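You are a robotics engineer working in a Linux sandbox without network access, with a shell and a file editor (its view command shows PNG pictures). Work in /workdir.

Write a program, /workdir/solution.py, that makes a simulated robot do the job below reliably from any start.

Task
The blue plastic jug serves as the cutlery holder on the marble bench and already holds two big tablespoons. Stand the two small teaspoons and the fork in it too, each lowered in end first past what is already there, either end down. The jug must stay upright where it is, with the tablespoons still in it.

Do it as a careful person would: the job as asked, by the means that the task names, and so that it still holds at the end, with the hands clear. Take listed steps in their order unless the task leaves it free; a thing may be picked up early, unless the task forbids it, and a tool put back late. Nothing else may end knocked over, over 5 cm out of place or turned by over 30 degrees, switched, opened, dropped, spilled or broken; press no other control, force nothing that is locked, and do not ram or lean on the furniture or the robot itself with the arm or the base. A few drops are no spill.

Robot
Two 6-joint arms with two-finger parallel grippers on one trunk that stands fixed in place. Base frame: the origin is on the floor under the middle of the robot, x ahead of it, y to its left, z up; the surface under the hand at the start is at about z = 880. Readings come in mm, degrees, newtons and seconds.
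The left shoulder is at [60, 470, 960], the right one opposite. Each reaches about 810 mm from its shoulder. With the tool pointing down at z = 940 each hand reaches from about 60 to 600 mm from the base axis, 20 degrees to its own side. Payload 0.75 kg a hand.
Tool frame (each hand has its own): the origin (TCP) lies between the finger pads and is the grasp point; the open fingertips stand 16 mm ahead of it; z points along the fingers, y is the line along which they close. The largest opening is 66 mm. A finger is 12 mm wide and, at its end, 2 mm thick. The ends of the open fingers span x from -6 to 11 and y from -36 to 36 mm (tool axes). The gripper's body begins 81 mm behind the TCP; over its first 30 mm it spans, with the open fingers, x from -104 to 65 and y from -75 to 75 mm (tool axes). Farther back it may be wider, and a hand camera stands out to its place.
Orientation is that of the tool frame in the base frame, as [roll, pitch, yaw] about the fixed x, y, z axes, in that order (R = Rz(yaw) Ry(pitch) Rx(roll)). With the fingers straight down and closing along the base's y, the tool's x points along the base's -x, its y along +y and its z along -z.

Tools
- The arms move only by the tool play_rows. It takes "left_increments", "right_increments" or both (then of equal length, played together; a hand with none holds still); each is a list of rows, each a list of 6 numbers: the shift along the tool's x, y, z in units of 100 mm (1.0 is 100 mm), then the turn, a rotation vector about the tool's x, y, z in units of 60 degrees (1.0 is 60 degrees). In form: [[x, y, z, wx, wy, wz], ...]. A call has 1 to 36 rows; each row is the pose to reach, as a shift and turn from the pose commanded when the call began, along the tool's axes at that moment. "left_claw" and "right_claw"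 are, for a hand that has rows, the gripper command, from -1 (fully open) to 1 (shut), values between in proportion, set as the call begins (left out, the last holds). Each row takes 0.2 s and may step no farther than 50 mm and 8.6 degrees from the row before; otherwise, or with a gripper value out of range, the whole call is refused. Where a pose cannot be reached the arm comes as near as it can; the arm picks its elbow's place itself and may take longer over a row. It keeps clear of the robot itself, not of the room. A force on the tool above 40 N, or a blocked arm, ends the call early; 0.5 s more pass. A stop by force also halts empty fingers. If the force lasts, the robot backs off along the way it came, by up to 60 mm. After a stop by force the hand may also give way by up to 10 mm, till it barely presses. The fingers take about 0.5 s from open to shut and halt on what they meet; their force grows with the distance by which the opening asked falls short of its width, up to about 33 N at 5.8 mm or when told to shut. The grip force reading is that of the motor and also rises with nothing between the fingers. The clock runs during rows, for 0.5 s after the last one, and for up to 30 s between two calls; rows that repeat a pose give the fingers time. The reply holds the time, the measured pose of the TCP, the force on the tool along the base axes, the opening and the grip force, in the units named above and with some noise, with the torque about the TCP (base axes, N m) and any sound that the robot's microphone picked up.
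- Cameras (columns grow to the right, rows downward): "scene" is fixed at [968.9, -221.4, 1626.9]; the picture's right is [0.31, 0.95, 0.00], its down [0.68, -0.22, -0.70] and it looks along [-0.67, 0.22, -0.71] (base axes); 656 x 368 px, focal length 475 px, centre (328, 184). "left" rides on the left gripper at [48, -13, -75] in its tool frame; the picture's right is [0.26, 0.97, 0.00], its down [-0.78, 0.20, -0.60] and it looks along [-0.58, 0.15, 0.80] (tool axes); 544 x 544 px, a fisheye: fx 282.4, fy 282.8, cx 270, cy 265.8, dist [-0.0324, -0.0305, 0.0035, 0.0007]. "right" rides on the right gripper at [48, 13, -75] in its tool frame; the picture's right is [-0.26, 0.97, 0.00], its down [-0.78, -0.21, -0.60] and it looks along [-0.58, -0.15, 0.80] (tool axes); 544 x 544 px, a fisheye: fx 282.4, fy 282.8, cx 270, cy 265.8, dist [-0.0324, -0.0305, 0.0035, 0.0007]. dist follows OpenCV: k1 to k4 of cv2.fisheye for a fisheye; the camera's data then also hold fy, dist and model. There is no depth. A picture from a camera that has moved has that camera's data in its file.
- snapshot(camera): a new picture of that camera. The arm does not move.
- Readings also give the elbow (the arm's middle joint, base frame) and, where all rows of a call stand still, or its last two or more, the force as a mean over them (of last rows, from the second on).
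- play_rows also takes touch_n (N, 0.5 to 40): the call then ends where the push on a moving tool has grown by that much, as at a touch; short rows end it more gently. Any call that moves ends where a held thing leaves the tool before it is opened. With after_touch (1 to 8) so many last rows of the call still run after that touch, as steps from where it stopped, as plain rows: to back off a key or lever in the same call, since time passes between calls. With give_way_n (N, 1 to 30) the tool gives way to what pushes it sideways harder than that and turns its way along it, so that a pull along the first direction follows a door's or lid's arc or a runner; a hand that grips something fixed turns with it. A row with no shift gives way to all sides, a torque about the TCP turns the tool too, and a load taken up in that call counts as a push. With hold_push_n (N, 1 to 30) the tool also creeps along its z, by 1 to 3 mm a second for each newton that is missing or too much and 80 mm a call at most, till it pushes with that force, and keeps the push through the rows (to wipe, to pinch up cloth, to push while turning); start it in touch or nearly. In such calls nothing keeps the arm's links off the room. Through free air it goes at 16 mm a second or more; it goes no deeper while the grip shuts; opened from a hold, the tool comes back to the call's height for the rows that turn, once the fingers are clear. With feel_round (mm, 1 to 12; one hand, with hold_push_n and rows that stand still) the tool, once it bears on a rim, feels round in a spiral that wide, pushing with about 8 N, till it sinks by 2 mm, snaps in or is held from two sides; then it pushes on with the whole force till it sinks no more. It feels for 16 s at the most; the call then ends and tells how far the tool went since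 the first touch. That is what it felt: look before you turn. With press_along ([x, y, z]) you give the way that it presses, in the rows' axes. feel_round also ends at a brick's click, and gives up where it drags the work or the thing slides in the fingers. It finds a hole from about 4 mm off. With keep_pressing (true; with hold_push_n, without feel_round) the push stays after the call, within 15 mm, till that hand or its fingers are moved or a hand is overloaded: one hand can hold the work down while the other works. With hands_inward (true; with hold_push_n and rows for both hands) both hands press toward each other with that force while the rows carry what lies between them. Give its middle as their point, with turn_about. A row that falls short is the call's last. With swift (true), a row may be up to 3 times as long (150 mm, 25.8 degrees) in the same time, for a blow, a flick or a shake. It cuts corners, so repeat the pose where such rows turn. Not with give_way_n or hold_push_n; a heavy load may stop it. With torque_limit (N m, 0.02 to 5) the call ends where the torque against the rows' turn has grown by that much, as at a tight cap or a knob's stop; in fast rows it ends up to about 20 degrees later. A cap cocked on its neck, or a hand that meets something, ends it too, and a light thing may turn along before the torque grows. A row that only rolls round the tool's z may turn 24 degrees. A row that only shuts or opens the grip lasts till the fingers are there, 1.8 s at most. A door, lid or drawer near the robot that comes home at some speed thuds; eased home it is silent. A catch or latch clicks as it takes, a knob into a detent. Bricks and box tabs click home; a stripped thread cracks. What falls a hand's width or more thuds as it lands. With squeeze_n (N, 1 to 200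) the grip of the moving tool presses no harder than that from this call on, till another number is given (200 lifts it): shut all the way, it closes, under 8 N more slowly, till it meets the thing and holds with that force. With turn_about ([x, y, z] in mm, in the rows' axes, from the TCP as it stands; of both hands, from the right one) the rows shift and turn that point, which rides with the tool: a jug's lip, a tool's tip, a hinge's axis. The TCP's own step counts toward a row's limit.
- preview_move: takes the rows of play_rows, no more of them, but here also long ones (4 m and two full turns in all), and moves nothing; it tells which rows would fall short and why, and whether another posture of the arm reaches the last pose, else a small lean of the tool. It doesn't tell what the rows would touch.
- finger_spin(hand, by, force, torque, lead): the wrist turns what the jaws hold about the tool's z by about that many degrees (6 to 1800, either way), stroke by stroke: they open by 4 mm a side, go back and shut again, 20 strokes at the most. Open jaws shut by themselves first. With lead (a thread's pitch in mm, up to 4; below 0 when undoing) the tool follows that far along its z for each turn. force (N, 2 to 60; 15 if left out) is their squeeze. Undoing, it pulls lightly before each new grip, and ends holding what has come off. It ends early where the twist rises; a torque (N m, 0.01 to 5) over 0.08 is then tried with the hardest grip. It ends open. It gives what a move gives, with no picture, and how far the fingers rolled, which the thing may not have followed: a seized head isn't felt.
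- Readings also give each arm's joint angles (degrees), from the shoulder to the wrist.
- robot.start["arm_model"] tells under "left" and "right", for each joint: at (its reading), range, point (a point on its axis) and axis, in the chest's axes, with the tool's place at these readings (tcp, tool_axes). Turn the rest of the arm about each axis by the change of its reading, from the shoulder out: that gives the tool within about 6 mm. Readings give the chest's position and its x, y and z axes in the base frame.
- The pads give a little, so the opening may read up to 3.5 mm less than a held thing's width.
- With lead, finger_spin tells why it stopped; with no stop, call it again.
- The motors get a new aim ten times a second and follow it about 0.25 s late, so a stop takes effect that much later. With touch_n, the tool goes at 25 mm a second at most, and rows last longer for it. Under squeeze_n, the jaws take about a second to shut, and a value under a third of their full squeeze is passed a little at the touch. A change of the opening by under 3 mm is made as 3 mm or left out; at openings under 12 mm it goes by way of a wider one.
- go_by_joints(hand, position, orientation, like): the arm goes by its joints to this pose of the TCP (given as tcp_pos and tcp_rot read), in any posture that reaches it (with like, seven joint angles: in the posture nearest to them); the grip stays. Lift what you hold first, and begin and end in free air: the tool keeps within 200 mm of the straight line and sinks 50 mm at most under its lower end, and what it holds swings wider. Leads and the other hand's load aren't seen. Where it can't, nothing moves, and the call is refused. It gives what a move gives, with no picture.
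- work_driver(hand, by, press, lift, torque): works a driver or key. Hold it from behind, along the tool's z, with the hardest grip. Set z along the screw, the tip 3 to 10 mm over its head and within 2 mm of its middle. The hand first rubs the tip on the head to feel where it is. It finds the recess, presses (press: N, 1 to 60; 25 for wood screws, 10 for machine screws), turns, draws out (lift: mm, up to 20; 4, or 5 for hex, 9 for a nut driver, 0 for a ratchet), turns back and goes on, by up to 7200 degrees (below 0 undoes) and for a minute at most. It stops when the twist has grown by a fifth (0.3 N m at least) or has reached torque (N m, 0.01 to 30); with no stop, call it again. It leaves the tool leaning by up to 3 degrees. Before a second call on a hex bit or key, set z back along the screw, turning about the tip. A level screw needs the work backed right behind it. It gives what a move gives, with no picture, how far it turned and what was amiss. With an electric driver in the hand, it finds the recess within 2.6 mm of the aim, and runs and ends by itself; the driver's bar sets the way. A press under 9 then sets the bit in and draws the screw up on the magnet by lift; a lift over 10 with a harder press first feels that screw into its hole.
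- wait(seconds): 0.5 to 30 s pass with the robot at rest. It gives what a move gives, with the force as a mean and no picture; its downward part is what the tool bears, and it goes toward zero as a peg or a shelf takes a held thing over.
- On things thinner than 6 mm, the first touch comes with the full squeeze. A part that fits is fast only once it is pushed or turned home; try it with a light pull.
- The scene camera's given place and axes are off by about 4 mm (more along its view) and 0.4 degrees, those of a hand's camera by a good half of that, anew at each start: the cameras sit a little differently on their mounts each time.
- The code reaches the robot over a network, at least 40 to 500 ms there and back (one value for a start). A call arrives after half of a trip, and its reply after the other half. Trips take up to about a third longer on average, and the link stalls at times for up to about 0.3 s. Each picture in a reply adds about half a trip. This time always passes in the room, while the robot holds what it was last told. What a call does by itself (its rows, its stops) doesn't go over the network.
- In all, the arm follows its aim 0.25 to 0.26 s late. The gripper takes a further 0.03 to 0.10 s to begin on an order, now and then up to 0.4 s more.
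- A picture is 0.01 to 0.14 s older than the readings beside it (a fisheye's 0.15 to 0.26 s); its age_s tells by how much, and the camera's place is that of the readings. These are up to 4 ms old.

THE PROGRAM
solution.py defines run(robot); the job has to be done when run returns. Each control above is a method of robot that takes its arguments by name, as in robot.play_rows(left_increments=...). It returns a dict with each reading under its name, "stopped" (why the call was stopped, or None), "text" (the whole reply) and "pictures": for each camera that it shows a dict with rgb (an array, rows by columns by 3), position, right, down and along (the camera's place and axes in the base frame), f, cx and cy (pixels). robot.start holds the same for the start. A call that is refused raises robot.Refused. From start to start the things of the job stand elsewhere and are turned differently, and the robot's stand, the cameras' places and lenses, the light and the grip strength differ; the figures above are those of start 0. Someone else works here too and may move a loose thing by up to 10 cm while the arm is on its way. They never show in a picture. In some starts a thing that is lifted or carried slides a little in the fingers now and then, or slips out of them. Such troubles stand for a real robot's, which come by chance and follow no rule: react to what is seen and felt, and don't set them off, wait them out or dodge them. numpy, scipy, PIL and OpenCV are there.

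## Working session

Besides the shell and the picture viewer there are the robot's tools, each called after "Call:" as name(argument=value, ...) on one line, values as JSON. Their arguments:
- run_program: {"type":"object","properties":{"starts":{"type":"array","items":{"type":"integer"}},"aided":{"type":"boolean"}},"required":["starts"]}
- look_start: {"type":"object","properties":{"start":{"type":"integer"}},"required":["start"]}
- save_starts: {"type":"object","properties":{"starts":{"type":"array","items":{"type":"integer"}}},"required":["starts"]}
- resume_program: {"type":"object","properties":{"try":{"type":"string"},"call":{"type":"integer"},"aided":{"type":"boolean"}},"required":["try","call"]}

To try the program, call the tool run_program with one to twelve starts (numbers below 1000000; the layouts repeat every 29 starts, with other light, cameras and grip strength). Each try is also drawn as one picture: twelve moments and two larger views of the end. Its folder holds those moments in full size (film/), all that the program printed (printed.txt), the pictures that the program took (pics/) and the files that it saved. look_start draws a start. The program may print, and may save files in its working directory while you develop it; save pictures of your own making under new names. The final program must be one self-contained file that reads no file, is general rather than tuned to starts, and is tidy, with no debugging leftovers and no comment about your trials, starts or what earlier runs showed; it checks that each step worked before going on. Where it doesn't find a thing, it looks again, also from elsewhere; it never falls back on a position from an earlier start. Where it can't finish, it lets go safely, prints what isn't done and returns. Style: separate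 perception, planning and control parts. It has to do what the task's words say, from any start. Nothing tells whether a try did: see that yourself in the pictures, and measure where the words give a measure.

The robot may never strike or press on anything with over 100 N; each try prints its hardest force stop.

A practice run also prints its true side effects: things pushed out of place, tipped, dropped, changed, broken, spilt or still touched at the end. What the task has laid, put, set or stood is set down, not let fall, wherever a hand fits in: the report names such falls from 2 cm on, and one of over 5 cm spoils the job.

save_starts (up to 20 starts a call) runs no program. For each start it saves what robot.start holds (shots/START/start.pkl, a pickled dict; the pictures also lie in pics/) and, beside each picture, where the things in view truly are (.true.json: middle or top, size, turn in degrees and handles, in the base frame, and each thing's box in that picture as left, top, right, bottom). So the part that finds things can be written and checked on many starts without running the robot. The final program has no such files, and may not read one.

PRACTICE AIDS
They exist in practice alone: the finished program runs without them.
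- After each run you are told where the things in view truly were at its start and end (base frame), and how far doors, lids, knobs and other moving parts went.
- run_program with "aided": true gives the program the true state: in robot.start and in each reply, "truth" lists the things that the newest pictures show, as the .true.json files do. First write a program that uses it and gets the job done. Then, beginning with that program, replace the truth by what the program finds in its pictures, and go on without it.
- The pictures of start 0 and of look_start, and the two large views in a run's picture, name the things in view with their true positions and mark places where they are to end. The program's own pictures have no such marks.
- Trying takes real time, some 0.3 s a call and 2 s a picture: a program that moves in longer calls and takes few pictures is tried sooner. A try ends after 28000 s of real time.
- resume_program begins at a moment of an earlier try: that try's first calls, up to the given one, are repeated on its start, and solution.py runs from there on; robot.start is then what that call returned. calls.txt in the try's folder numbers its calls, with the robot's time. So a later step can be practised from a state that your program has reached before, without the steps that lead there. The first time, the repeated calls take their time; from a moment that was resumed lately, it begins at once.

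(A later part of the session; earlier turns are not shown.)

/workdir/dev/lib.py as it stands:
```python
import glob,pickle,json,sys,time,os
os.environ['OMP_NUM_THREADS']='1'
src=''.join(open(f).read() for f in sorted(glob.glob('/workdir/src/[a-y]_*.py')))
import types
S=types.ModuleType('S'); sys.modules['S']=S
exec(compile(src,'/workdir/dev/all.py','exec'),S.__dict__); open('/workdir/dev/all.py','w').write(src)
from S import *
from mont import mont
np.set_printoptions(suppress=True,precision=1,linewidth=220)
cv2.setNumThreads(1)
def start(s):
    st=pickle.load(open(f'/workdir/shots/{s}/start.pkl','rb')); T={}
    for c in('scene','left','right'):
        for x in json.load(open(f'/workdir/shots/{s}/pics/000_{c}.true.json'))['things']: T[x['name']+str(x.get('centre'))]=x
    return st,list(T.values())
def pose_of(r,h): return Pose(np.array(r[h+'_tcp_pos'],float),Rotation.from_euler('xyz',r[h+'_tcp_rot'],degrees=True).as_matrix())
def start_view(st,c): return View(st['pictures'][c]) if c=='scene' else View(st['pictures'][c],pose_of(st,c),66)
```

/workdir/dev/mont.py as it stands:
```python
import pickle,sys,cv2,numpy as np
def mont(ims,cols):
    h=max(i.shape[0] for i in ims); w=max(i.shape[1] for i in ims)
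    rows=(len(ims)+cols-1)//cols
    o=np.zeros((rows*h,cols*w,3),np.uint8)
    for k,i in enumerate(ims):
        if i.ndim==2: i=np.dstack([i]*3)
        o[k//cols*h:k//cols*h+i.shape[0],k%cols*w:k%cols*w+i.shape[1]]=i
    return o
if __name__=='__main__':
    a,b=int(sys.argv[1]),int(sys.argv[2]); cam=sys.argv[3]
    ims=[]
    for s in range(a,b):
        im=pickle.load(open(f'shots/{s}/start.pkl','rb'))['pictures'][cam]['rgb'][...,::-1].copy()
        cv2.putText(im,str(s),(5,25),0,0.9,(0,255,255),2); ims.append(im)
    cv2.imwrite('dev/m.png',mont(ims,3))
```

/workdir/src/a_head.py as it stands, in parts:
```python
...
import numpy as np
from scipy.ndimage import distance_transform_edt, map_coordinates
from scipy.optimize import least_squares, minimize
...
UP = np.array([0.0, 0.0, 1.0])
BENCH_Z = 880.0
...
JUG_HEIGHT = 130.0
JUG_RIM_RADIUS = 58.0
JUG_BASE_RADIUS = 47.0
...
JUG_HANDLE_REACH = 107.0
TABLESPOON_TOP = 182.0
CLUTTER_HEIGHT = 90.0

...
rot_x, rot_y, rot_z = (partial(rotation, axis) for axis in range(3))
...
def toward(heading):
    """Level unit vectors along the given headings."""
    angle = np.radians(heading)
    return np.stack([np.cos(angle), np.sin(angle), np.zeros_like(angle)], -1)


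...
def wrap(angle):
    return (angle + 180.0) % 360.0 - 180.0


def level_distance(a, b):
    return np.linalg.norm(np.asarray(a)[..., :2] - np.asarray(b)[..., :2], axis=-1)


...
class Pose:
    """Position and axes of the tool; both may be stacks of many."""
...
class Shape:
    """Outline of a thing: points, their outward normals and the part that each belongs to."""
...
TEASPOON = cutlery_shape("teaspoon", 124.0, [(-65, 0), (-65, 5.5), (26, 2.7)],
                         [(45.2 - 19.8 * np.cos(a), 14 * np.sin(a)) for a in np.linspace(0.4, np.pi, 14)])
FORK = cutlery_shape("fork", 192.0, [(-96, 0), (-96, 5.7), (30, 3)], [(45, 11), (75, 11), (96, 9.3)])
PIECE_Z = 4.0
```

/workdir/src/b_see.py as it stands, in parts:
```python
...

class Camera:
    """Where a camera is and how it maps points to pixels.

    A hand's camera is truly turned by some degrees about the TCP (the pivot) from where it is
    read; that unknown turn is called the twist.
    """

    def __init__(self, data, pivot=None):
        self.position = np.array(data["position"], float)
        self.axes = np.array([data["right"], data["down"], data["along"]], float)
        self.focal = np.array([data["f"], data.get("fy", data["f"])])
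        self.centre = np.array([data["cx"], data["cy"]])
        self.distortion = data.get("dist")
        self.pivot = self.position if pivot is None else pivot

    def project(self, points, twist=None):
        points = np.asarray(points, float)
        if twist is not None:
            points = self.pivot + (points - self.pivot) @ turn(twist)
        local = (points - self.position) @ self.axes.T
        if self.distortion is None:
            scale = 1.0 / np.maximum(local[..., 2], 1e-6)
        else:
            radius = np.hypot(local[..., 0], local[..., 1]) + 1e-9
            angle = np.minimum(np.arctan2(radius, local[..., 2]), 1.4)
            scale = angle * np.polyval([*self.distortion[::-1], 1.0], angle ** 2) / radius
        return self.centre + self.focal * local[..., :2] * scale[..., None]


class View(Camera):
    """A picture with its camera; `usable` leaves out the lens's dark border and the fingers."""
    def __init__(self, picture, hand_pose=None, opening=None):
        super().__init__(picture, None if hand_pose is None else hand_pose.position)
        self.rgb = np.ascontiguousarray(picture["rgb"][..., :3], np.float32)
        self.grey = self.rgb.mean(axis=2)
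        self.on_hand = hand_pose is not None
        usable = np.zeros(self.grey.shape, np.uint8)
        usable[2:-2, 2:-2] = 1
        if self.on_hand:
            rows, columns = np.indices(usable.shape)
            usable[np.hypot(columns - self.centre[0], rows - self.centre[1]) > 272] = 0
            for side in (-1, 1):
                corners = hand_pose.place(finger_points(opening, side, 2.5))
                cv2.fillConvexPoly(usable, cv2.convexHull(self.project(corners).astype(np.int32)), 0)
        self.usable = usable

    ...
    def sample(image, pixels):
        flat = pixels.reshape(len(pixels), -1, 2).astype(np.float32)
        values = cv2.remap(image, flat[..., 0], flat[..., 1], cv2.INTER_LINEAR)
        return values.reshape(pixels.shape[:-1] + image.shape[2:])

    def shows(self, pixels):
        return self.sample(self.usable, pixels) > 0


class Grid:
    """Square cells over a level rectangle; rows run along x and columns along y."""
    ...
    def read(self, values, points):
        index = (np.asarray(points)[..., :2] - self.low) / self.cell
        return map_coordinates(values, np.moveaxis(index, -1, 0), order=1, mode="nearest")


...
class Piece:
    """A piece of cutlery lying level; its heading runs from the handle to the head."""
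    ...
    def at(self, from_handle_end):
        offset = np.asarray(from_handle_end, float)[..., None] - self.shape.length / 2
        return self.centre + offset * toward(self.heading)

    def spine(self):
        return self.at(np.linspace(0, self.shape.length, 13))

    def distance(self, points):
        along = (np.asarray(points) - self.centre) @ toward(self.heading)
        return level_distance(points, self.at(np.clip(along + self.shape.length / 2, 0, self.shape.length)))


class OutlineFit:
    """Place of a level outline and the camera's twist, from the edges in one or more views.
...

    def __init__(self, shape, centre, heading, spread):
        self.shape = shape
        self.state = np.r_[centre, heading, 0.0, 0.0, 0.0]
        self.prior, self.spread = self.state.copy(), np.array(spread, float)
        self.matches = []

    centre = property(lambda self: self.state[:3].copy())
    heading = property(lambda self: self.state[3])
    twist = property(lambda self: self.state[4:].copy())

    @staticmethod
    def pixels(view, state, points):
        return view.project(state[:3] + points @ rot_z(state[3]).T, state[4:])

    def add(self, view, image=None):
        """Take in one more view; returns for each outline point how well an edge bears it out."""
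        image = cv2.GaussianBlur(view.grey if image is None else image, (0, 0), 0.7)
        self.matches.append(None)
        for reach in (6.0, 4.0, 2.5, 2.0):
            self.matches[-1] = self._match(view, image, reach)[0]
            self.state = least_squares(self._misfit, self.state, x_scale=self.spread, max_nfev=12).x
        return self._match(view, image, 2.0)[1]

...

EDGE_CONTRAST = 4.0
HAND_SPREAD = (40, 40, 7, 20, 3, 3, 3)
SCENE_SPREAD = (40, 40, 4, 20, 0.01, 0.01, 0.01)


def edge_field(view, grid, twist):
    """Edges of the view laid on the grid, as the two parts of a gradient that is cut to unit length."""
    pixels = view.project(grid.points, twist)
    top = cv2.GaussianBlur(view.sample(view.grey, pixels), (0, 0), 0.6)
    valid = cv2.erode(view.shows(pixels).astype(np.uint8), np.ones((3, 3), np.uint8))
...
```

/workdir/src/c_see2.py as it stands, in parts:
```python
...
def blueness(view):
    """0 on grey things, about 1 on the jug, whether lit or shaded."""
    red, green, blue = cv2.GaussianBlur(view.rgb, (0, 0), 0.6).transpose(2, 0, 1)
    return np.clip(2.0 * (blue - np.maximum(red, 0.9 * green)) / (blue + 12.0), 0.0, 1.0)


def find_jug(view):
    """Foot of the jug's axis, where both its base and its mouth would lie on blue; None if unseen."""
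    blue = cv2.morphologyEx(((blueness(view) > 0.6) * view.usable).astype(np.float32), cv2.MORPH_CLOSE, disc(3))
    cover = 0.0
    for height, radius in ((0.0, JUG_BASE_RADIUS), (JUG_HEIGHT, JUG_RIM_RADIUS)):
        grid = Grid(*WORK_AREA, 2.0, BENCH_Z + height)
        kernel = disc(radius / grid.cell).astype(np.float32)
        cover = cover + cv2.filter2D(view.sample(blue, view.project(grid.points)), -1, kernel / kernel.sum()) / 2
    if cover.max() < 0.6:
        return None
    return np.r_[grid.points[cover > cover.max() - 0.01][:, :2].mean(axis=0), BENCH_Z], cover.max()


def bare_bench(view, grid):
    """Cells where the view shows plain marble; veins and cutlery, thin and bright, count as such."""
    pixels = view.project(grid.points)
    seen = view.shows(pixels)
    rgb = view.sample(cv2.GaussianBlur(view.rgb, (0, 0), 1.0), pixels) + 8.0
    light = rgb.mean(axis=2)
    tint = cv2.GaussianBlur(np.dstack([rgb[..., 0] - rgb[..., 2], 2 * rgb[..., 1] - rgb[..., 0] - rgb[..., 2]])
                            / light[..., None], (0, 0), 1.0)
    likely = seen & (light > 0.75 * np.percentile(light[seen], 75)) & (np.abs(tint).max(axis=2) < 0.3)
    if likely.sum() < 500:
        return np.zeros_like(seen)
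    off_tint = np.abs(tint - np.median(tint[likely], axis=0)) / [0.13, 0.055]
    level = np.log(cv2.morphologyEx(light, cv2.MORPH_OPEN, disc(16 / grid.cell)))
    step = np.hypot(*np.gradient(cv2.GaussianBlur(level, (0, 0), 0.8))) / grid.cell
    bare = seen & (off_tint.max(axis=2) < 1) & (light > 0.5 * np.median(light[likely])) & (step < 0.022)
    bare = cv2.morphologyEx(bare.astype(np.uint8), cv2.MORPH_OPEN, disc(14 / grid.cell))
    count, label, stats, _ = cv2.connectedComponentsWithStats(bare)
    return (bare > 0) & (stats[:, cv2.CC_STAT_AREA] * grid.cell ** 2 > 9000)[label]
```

View /workdir/dev/m.png

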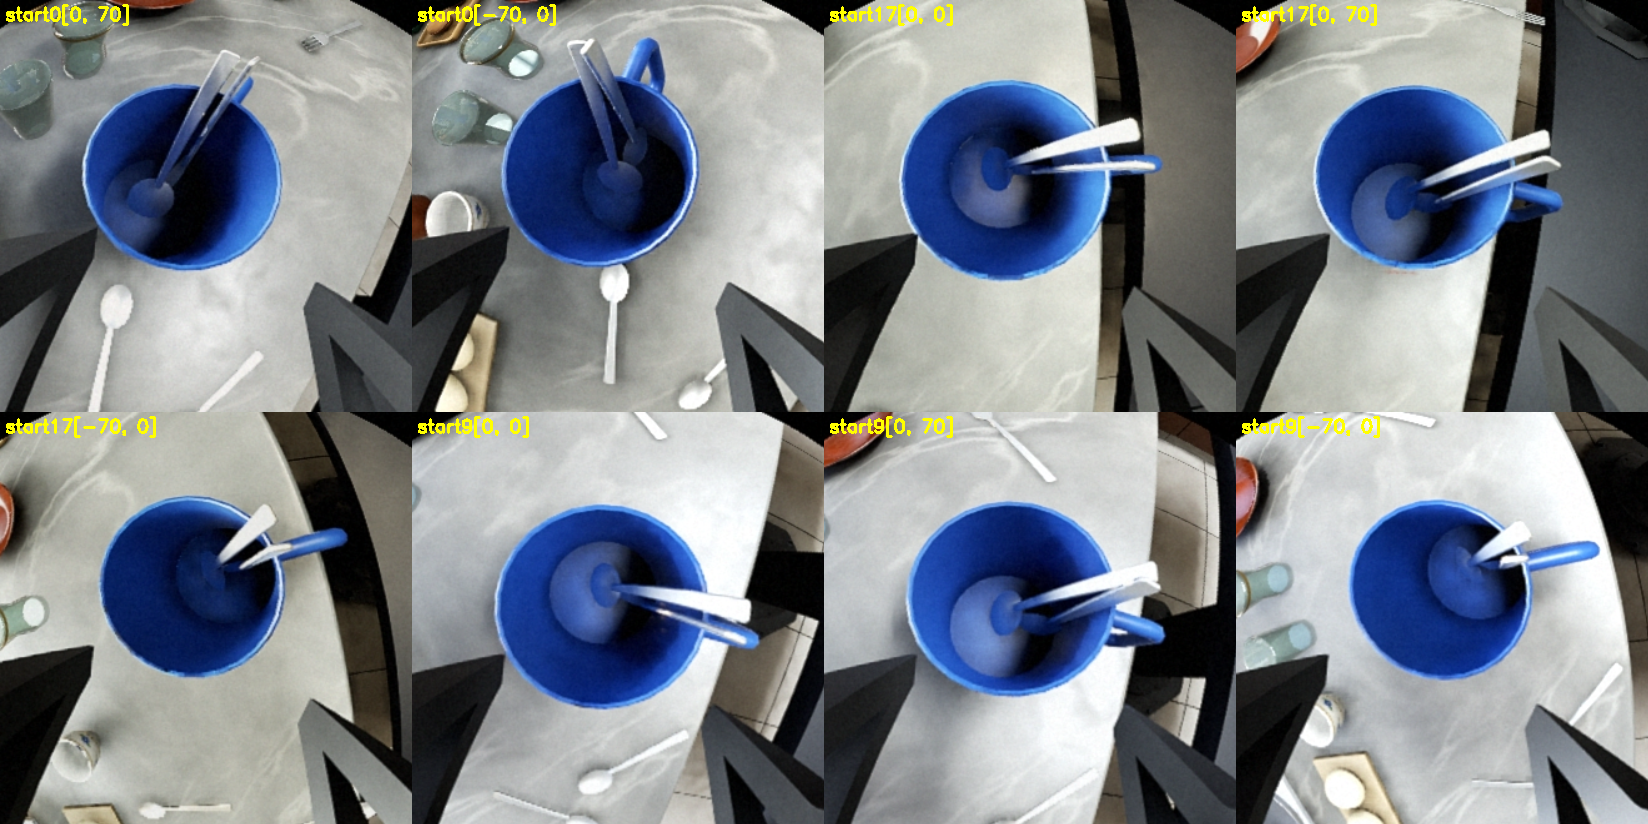

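```bash
cd /workdir; python3 - <<'EOF'
p='src/b_see.py'; s=open(p).read()
s=s[:s.index('EDGE_CONTRAST = 4.0')]
s=s.replace('''class Camera:
    """Where''','''EDGE_CONTRAST = 4.0
HAND_SPREAD = (40, 40, 7, 20, 3, 3, 3)
SCENE_SPREAD = (40, 40, 4, 20, 0.01, 0.01, 0.01)
SURE_SCORE = 0.58
SECTORS = np.arange(0.0, 360.0, 3.0)


class Camera:
    """Where''')
s=s.replace('''    def __init__(self, shape, centre, heading, spread):
        self.shape = shape
        self.state = np.r_[centre, heading, 0.0, 0.0, 0.0]
        self.prior, self.spread = self.state.copy(), np.array(spread, float)
''','''    def __init__(self, guess, spread, twist=(0.0, 0.0, 0.0)):
        self.shape = guess.shape
        self.state = np.r_[guess.centre, guess.heading, twist]
        self.prior, self.spread = np.r_[self.state[:4], 0.0, 0.0, 0.0], np.array(spread, float)
''')
s=s.replace('''    twist = property(lambda self: self.state[4:].copy())
''','''    twist = property(lambda self: self.state[4:].copy())
    piece = property(lambda self: Piece(self.shape, self.centre, self.heading))
''')
s=s.replace('''    def add(self, view, image=None):
        """Take in one more view; returns for each outline point how well an edge bears it out."""
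        image = cv2.GaussianBlur(view.grey if image is None else image, (0, 0), 0.7)
        self.matches.append(None)
        for reach in (6.0, 4.0, 2.5, 2.0):''','''    def add(self, view, image, reaches=(6.0, 4.0, 2.5, 2.0)):
        """Take in one more view; returns for each outline point how well an edge bears it out."""
        image = cv2.GaussianBlur(image, (0, 0), 0.7)
        self.matches.append(None)
        for reach in reaches:''')
s+='''def edge_field(view, image, grid, twist=None):
    """Edges of an image laid on the grid, as the two parts of a gradient that is cut to unit length."""
    pixels = view.project(grid.points, twist)
    top = cv2.GaussianBlur(view.sample(image, pixels), (0, 0), 0.6)
    valid = cv2.erode(view.shows(pixels).astype(np.uint8), np.ones((3, 3), np.uint8))
    dx, dy = np.gradient(top)
    weight = valid / np.sqrt(dx ** 2 + dy ** 2 + (1.5 * EDGE_CONTRAST) ** 2)
    return [cv2.GaussianBlur(part * weight, (0, 0), 0.5) for part in (dx, dy)]


def outline_kernels(shape, heading, cell):
    points = shape.points @ rot_z(heading).T / cell
    inward = -shape.normals @ rot_z(heading).T
    half = np.ceil(np.abs(points[:, :2]).max(axis=0)).astype(int) + 1
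    corner = np.floor(points[:, :2]).astype(int)
    kernels = np.zeros((2, *(2 * half + 1)), np.float32)
    for step in product((0, 1), repeat=2):
        share = np.prod(1 - np.abs(points[:, :2] - corner - step), axis=1) / len(points)
        for kernel, value in zip(kernels, inward.T):
            np.add.at(kernel, tuple((corner + half + step).T), share * value)
    return kernels


def outline_guesses(edges, grid, shape, headings, count):
    """The places on the grid where the shape's outline best matches the edges."""
    best = np.full(grid.points.shape[:2], -1.0, np.float32)
    best_heading = np.zeros_like(best)
    for heading in headings:
        score = sum(cv2.filter2D(channel, -1, kernel, borderType=cv2.BORDER_CONSTANT)
                    for channel, kernel in zip(edges, outline_kernels(shape, heading, grid.cell)))
        best_heading[score > best] = heading
        best = np.maximum(best, score)
    peaks = np.argwhere((best == cv2.dilate(best, np.ones((13, 13), np.uint8))) & (best > 0.1))
    peaks = sorted(map(tuple, peaks), key=lambda peak: -best[peak])[:count]
    return [Piece(shape, grid.points[p].copy(), float(best_heading[p]), float(best[p])) for p in peaks]


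def outline_score(shape, support):
    """How well a piece is borne out: all of its parts must show, hidden points count for little."""
    support = np.where(np.isnan(support), 0.3, support)
    by_part = [support[shape.parts == part].mean() for part in np.unique(shape.parts)]
    return 0.6 * support.mean() + 0.4 * min(by_part)


def find_pieces(view, low, high):
    """What may be cutlery lying on the bench within a rectangle, the surest first."""
    grid = Grid(low, high, 1.6, BENCH_Z + PIECE_Z)
    edges = edge_field(view, view.grey, grid)
    found = []
    for shape in (TEASPOON, FORK):
        for guess in outline_guesses(edges, grid, shape, np.arange(0, 360, 3.0), 8):
            support = OutlineFit(guess, view.spread).add(view, view.grey)
            found.append(replace(guess, score=outline_score(shape, support)))
    kept = []
    for piece in sorted(found, key=lambda p: -p.score):
        if all(np.median(other.distance(piece.spine())) > 8 for other in kept):
            kept.append(piece)
    return kept


def track_piece(view, piece, pitch_axis):
    """Score and fit of a piece near its expected place in a slanting view, where the twist tells most."""
    reach = np.abs(piece.spine() - piece.centre).max(axis=0) + 70
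    grid = Grid(piece.centre - reach, piece.centre + reach, 1.6, BENCH_Z + PIECE_Z)
    fits = [(0.0, None)]
    for twist in np.outer([0.0, -3.0, 3.0, -6.0, 6.0], pitch_axis):
        edges = edge_field(view, view.grey, grid, twist)
        for guess in outline_guesses(edges, grid, piece.shape, piece.heading + np.arange(-18, 19, 2.0), 2):
            fit = OutlineFit(guess, HAND_SPREAD, twist)
            fits.append((outline_score(piece.shape, fit.add(view, view.grey)), fit))
    return max(fits, key=lambda scored: scored[0])
'''
s=s.replace("        self.on_hand = hand_pose is not None\n","        self.on_hand = hand_pose is not None\n        self.spread = HAND_SPREAD if self.on_hand else SCENE_SPREAD\n")
open(p,'w').write(s)

p='src/a_head.py'; s=open(p).read()
s=s.replace('''PIECE_Z = 4.0''','''PIECE_Z = 4.0


def circles_shape(name, *circles):
    """Outline of level circles, each given as its radius and height."""
    normals = np.tile(toward(np.arange(0.0, 360.0, 4.0)), (len(circles), 1))
    parts = np.repeat(np.arange(len(circles)), len(normals) // len(circles))
    radius, height = np.array(circles)[parts].T
    return Shape(name, 2 * radius.max(), 0.0, normals * radius[:, None] + np.outer(height, UP), normals, parts)


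JUG_RIM = circles_shape("rim", (JUG_RIM_RADIUS, 0.0))
JUG_OUTLINE = circles_shape("jug", (JUG_RIM_RADIUS, JUG_HEIGHT), (JUG_BASE_RADIUS, 0.0))''')
open(p,'w').write(s)

p='src/c_see2.py'; s=open(p).read()
s=s.replace("axis=0), BENCH_Z], cover.max()","axis=0), BENCH_Z]")
s=s.replace('''def bare_bench(''','''def fit_jug(view, near, reach):
    """Fit of the jug's outline with its foot within reach of a place, or None if its rim does not show."""
    blue = 100 * blueness(view)
    span = reach + JUG_RIM_RADIUS + 10
    grid = Grid(near - span, near + span, 3.0, near[2] + JUG_HEIGHT)
    fits = []
    for guess in outline_guesses(edge_field(view, blue, grid), grid, JUG_RIM, [0.0], 3):
        fit = OutlineFit(Piece(JUG_OUTLINE, guess.centre - JUG_HEIGHT * UP, 0.0), view.spread)
        rim = fit.add(view, blue, (10.0, 6.0, 3.0, 2.0))[JUG_OUTLINE.parts == 0]
        if level_distance(fit.centre, near) < reach and np.nansum(rim) > max(10, 0.35 * np.isfinite(rim).sum()):
            fits.append((np.nansum(rim), fit))
    return max(fits, key=lambda scored: scored[0])[1] if fits else None


def sample_sectors(view, fit, image, radii, heights):
    """An image's values at the given radii and heights in each sector of the jug; NaN where hidden."""
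    points = toward(SECTORS)[:, None] * np.reshape(radii, (-1, 1)) + np.multiply.outer(heights, UP)
    pixels = view.project(fit.centre + points, fit.twist)
    return np.where(view.shows(pixels), view.sample(image, pixels), np.nan)


def stem_sectors(view, fit):
    """Sectors where something pale runs from inside the jug across its rim."""
    red, _, blue = cv2.GaussianBlur(view.rgb, (0, 0), 0.6).transpose(2, 0, 1)
    pale = sample_sectors(view, fit, (red + 5) / (blue + 10), np.arange(46.0, 57.0, 2.0), JUG_HEIGHT)
    pale = np.nan_to_num(pale - np.nanmedian(pale, axis=0))
    return maximum_filter1d(pale, 3, axis=0, mode="wrap").min(axis=1) > 0.15


def handle_evidence(view, fit):
    """For each sector, how much blue shows beside the jug where a handle would be."""
    blue = blueness(view)
    body = cv2.convexHull(fit.pixels(view, fit.state, JUG_OUTLINE.points * [1.08, 1.08, 1]).astype(np.int32))
    cv2.fillConvexPoly(blue, body, 0.0)
    return np.nansum(sample_sectors(view, fit, blue, *JUG_HANDLE.T), axis=1)


def bare_bench(''')
open(p,'w').write(s)
p='src/a_head.py'; s=open(p).read()
s=s.replace("from scipy.ndimage import distance_transform_edt, map_coordinates","from scipy.ndimage import distance_transform_edt, map_coordinates, maximum_filter1d")
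s=s.replace("TABLESPOON_TOP = 182.0\n","""JUG_HANDLE = np.array([(64, 116), (73, 116), (82, 115), (91, 113), (99, 108), (100, 95), (100, 82), (100, 69),
                       (100, 56), (98, 43), (88, 38), (77, 36), (66, 34)], float)
TABLESPOON_LENGTH = 178.0
""")
open(p,'w').write(s)
EOF
cat > dev/t_jug2.py <<'EOF'
from lib import *
ims=[]
def one(v,T,tag,draw):
    J=[x for x in T if x['name']=='measuring jug']
    if not J: return
    J=J[0]; a=np.array(J['centre'])-24.5*toward(J['yaw']); a[2]=880
    f=fit_jug(v,a,60)
    if f is None: print(tag,'none'); return
    st=stem_sectors(v,f); h=handle_evidence(v,f)
    out=(f.centre-a,f.twist,'h',wrap(SECTORS[h.argmax()]-J['yaw']),h.max().round(1))
    if draw:
        print(tag,*out,wrap(SECTORS[st]-J['yaw']))
        im=cv2.resize(v.rgb[...,::-1].astype(np.uint8),None,fx=draw,fy=draw)
        hp=toward(SECTORS[h.argmax()])*JUG_HANDLE[:,:1]+JUG_HANDLE[:,1:]*UP
        for p in np.r_[f.pixels(v,f.state,JUG_OUTLINE.points[::2]),v.project(f.centre+hp,f.twist)]: cv2.circle(im,tuple(((p+.5)*draw).astype(int)),1,(0,0,255),-1)
        c=(v.project(f.centre+UP*100,f.twist)*draw).astype(int); ims.append(cv2.getRectSubPix(im,(400,400),(float(c[0]),float(c[1]))))
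    return np.r_[out[0],out[3],out[4]]
for d in ('010_start0','010_start17','010_start9'):
    T=start(int(d.split('start')[1]))[1]
    for l in pickle.load(open(f'../runs/{d}/log.pkl','rb')):
        if l['cam']=='left': one(View(l['pic'],Pose(*l['pose']),l['width']),T,d+l['tag'],1.3)
E=[]
for s in range(40):
    st,T=start(s); r=one(start_view(st,'scene'),T,s,3 if s<4 else 0)
    if r is not None: E.append(r)
E=np.array(E); print(E.mean(0),E.std(0),abs(E).max(0),np.sort(E[:,4])[:8],E[np.argsort(E[:,4])[:8],3])
cv2.imwrite('m.png',mont(ims,4))
EOF
cd dev; python3 t_jug2.py
```

```text
010_start0[0, 70] none
010_start0[-70, 0] [-0.2 -5.8  3. ] [-1.4 -0.2  0. ] h -5.0 8.0 [ 1.  4.  7. 10. 13. 16. 19. 22.]
010_start17[0, 0] [-11.8 -13.2   2.2] [-2.9  5.3  0.1] h 6.0 6.8 [-15. -12.  -9.  -3.   0.   3.   6.   9.  12.  15.  18.  21.  24.  27.  30.  33.]
010_start17[0, 70] [-6.  -9.4  5.3] [-3.   3.1 -0. ] h 3.0 7.9 [ 3.  6.  9. 12. 15. 18. 21. 24. 27. 30.]
010_start17[-70, 0] [ 5.8 -5.5  2.7] [ 0.5 -2.6 -0. ] h 0.0 12.2 [-24. -21. -18.  -3.   0.   3.   6.   9.  12.  15.  18.  21.  24.  27.  30.  33.  36.  39.  42.  45.]
010_start9[0, 0] [-9.7  3.   1.8] [ 0.5  2.2 -0.1] h 3.0 7.0 [ 0.  3.  6.  9. 12. 15. 18. 21. 24.]
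010_start9[0, 70] [-12.6  -7.5  14. ] [-3.8  5.3  0. ] h 3.0 6.1 [ 9. 12. 15. 18. 21. 24. 27.]
010_start9[-70, 0] [5.3 4.1 1.6] [ 2.2 -4.6 -0. ] h 3.0 10.9 [-3.  0.  3.  6.  9. 12. 15. 18. 21. 24. 27.]
0 [ 7.  -1.   9.4] [-0.  0.  0.] h 1.0 9.8 []
1 [6.8 2.7 1.4] [ 0.  0. -0.] h 2.0 6.4 []
2 [-2.4 -2.4  7. ] [ 0.  0. -0.] h 2.0 8.4 [14. 17. 20. 23. 26. 29. 32. 35. 38. 41. 44.]
3 [1.8 3.  5.5] [0. 0. 0.] h -1.0 6.1 [ 2.  5.  8. 11. 14. 17. 20.]
16 none
[2.8 0.5 6.5 0.7 6.3] [ 7.   5.9  4.  42.8  3.2] [ 19.4  16.9  16.6 174.   11. ] [0.6 0.9 0.9 1.3 1.7 2.  2.5 2.7] [  -2.   -4.    2.  -63.  124. -100.   -2.  -99.]
```

View /workdir/dev/m.png

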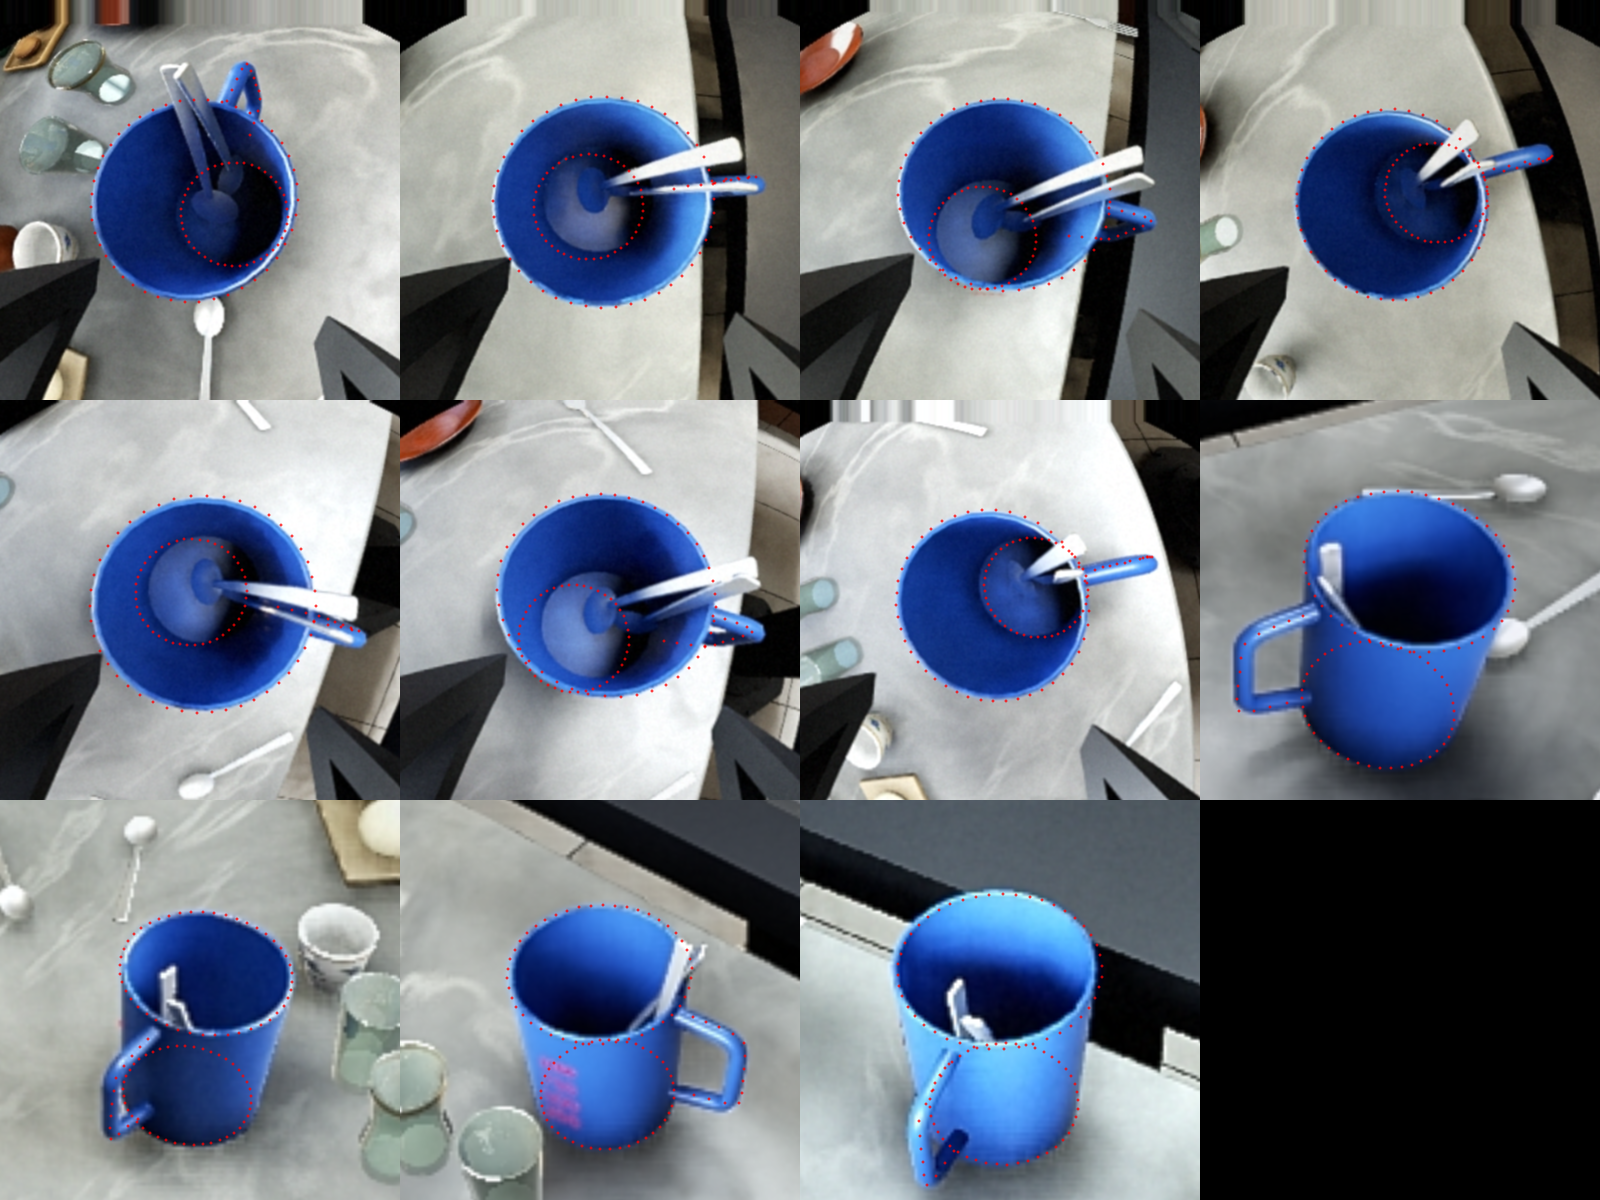

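```bash
cd /workdir; python3 - <<'EOF'
p='src/c_see2.py'; s=open(p).read()
a=s.index('def fit_jug('); b=s.index('def bare_bench(')
s=s[:a]+'''def fit_rim(view, near, reach):
    """Fit of the jug's rim within reach of a place, or None if it does not show there."""
    blue = 0.3 * (view.rgb[..., 2] - view.rgb[..., 0])
    span = reach + JUG_RIM_RADIUS + 10
    grid = Grid(near - span, near + span, 3.0, near[2])
    fits = []
    for guess in outline_guesses(edge_field(view, blue, grid), grid, JUG_RIM, [0.0], 3):
        fit = OutlineFit(guess, RIM_SPREAD)
        support = fit.add(view, blue, (10.0, 6.0, 3.0, 2.0))
        borne_out = np.nansum(support) > max(10, 0.4 * np.isfinite(support).sum())
        if borne_out and np.linalg.norm(fit.centre - near) < reach:
            fits.append((np.nansum(support), fit))
    return max(fits, key=lambda scored: scored[0])[1] if fits else None


def sector_points(radii, heights):
    """Points at the given radii and heights over the jug's foot, in a row for each sector."""
    return toward(SECTORS)[:, None] * np.reshape(radii, (-1, 1)) + np.multiply.outer(heights, UP)


def sample_sectors(view, rim, image, radii, heights):
    pixels = view.project(rim.centre - JUG_HEIGHT * UP + sector_points(radii, heights), rim.twist)
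    return np.where(view.shows(pixels), view.sample(image, pixels), np.nan)


def stem_sectors(view, rim):
    """Sectors where something pale runs from inside the jug across its rim."""
    red, _, blue = cv2.GaussianBlur(view.rgb, (0, 0), 0.6).transpose(2, 0, 1)
    pale = sample_sectors(view, rim, (red + 5) / (blue + 10), np.arange(44.0, 57.0, 2.0), JUG_HEIGHT)
    pale = np.nan_to_num(pale - np.nanmedian(pale, axis=0))
    return maximum_filter1d(pale, 3, axis=0, mode="wrap").min(axis=1) > 0.15


def handle_sectors(view, rim):
    """Sectors where the blue of a handle shows beside the jug."""
    blue = (blueness(view) > 0.7).astype(np.float32)
    body = sector_points([JUG_RIM_RADIUS + 5, JUG_BASE_RADIUS + 10], [0.0, -JUG_HEIGHT]).reshape(-1, 3)
    cv2.fillConvexPoly(blue, cv2.convexHull(view.project(rim.centre + body, rim.twist).astype(np.int32)), 0.0)
    shown = np.nansum(sample_sectors(view, rim, blue, *JUG_HANDLE.T), axis=1)
    return shown > max(3.0, 0.8 * shown.max())


'''+s[b:]
open(p,'w').write(s)
p='src/a_head.py'; s=open(p).read()
a=s.index('\n\ndef circles_shape(')
s=s[:a]+'''RIM_NORMALS = toward(np.arange(0.0, 360.0, 4.0))
JUG_RIM = Shape("rim", 2 * JUG_RIM_RADIUS, 0.0, JUG_RIM_RADIUS * RIM_NORMALS, RIM_NORMALS, np.zeros(90, int))
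'''
open(p,'w').write(s)
p='src/b_see.py'; s=open(p).read()
s=s.replace("SURE_SCORE =","RIM_SPREAD = (40, 40, 6, 0.01, 0.7, 0.7, 0.7)\nSURE_SCORE =")
open(p,'w').write(s)
EOF
cat > dev/t_jug2.py <<'EOF'
from lib import *
ims=[]
def one(v,T,tag,draw):
    J=[x for x in T if x['name']=='measuring jug']
    if not J: return
    J=J[0]; a=np.array(J['centre'])-24.5*toward(J['yaw']); a[2]=1010
    f=fit_rim(v,a,60)
    if f is None: print(tag,'none'); return
    st=stem_sectors(v,f); h=handle_sectors(v,f); rg=lambda m: sorted(wrap(SECTORS[m]-J['yaw']).astype(int).tolist())
    if draw:
        print(tag,f.centre-a,f.twist,'h',rg(h),'s',rg(st))
        im=cv2.resize(v.rgb[...,::-1].astype(np.uint8),None,fx=draw,fy=draw)
        for p in f.pixels(v,f.state,JUG_RIM.points[::2]): cv2.circle(im,tuple(((p+.5)*draw).astype(int)),1,(0,0,255),-1)
        c=(v.project(f.centre,f.twist)*draw).astype(int); ims.append(cv2.getRectSubPix(im,(300,300),(float(c[0]),float(c[1]))))
    return np.r_[f.centre-a,np.abs(rg(h)).max() if h.any() else -1]
for d in ('010_start0','010_start17','010_start9'):
    T=start(int(d.split('start')[1]))[1]
    for l in pickle.load(open(f'../runs/{d}/log.pkl','rb')):
        if l['cam']=='left': one(View(l['pic'],Pose(*l['pose']),l['width']),T,d+l['tag'],1.3)
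E=[]
for s in range(40):
    st,T=start(s); r=one(start_view(st,'scene'),T,s,0)
    if r is not None: E.append(r)
E=np.array(E); print(E.mean(0),E.std(0),abs(E).max(0),E[:,3])
cv2.imwrite('m.png',mont(ims,4))
EOF
cd dev; python3 t_jug2.py
```

```text
010_start0[0, 70] [ 0.3 -2.9 -1.8] [0.3 0.5 0. ] h [-5] s [-2, 1, 4, 7, 10, 13, 16, 19, 22]
010_start0[-70, 0] [ 4.1 -3.1 -2.7] [-0.2 -0.6 -0. ] h [-5] s [-5, -2, 1, 4, 7, 10, 13, 16]
010_start17[0, 0] [-0.2 -6.8 -3.1] [-0.  0.  0.] h [6] s [-3, 0, 3, 6, 9, 12, 15, 18, 21, 24, 27, 30, 33]
010_start17[0, 70] [ 0.  -4.6 -2.7] [0.1 0.2 0. ] h [0, 3] s [-3, 3, 6, 9, 12, 15, 18, 21, 24, 27, 30]
010_start17[-70, 0] [ 0.  -6.6 -0.5] [ 0.1  0.2 -0. ] h [0, 3] s [-24, -21, -18, -3, 0, 3, 6, 9, 12, 15, 18, 21, 24, 27, 30, 33, 36, 39, 42, 45]
010_start9[0, 0] [-5.6  2.  -2.6] [-0. -0.  0.] h [3] s [0, 3, 6, 9, 12, 15, 18, 21, 24]
010_start9[0, 70] [-2.6 -0.4  4.1] [ 0.7 -0.3 -0. ] h [3] s [6, 9, 12, 15, 18, 21, 24, 27]
010_start9[-70, 0] [-3.2 -0.3 -5.8] [ 0.3 -0.3 -0. ] h [3] s [-18, -15, -12, -9, -6, -3, 0, 3, 6, 9, 12, 15, 18, 21, 24, 27, 30]
4 none
7 none
16 none
[ 3.1 -0.8  0.4  1.6] [6.4 6.7 1.6 2.3] [12.9 17.2  4.3  6. ] [ 2.  1.  2.  2. -1. -1. -1.  0.  0.  2.  5.  3.  2. -1. -1.  6. -1. -1.  6.  3.  5.  4. -1.  3.  4. -1.  4.  2.  5.  1. -1.  2.  1. -1.  3. -1.]
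```

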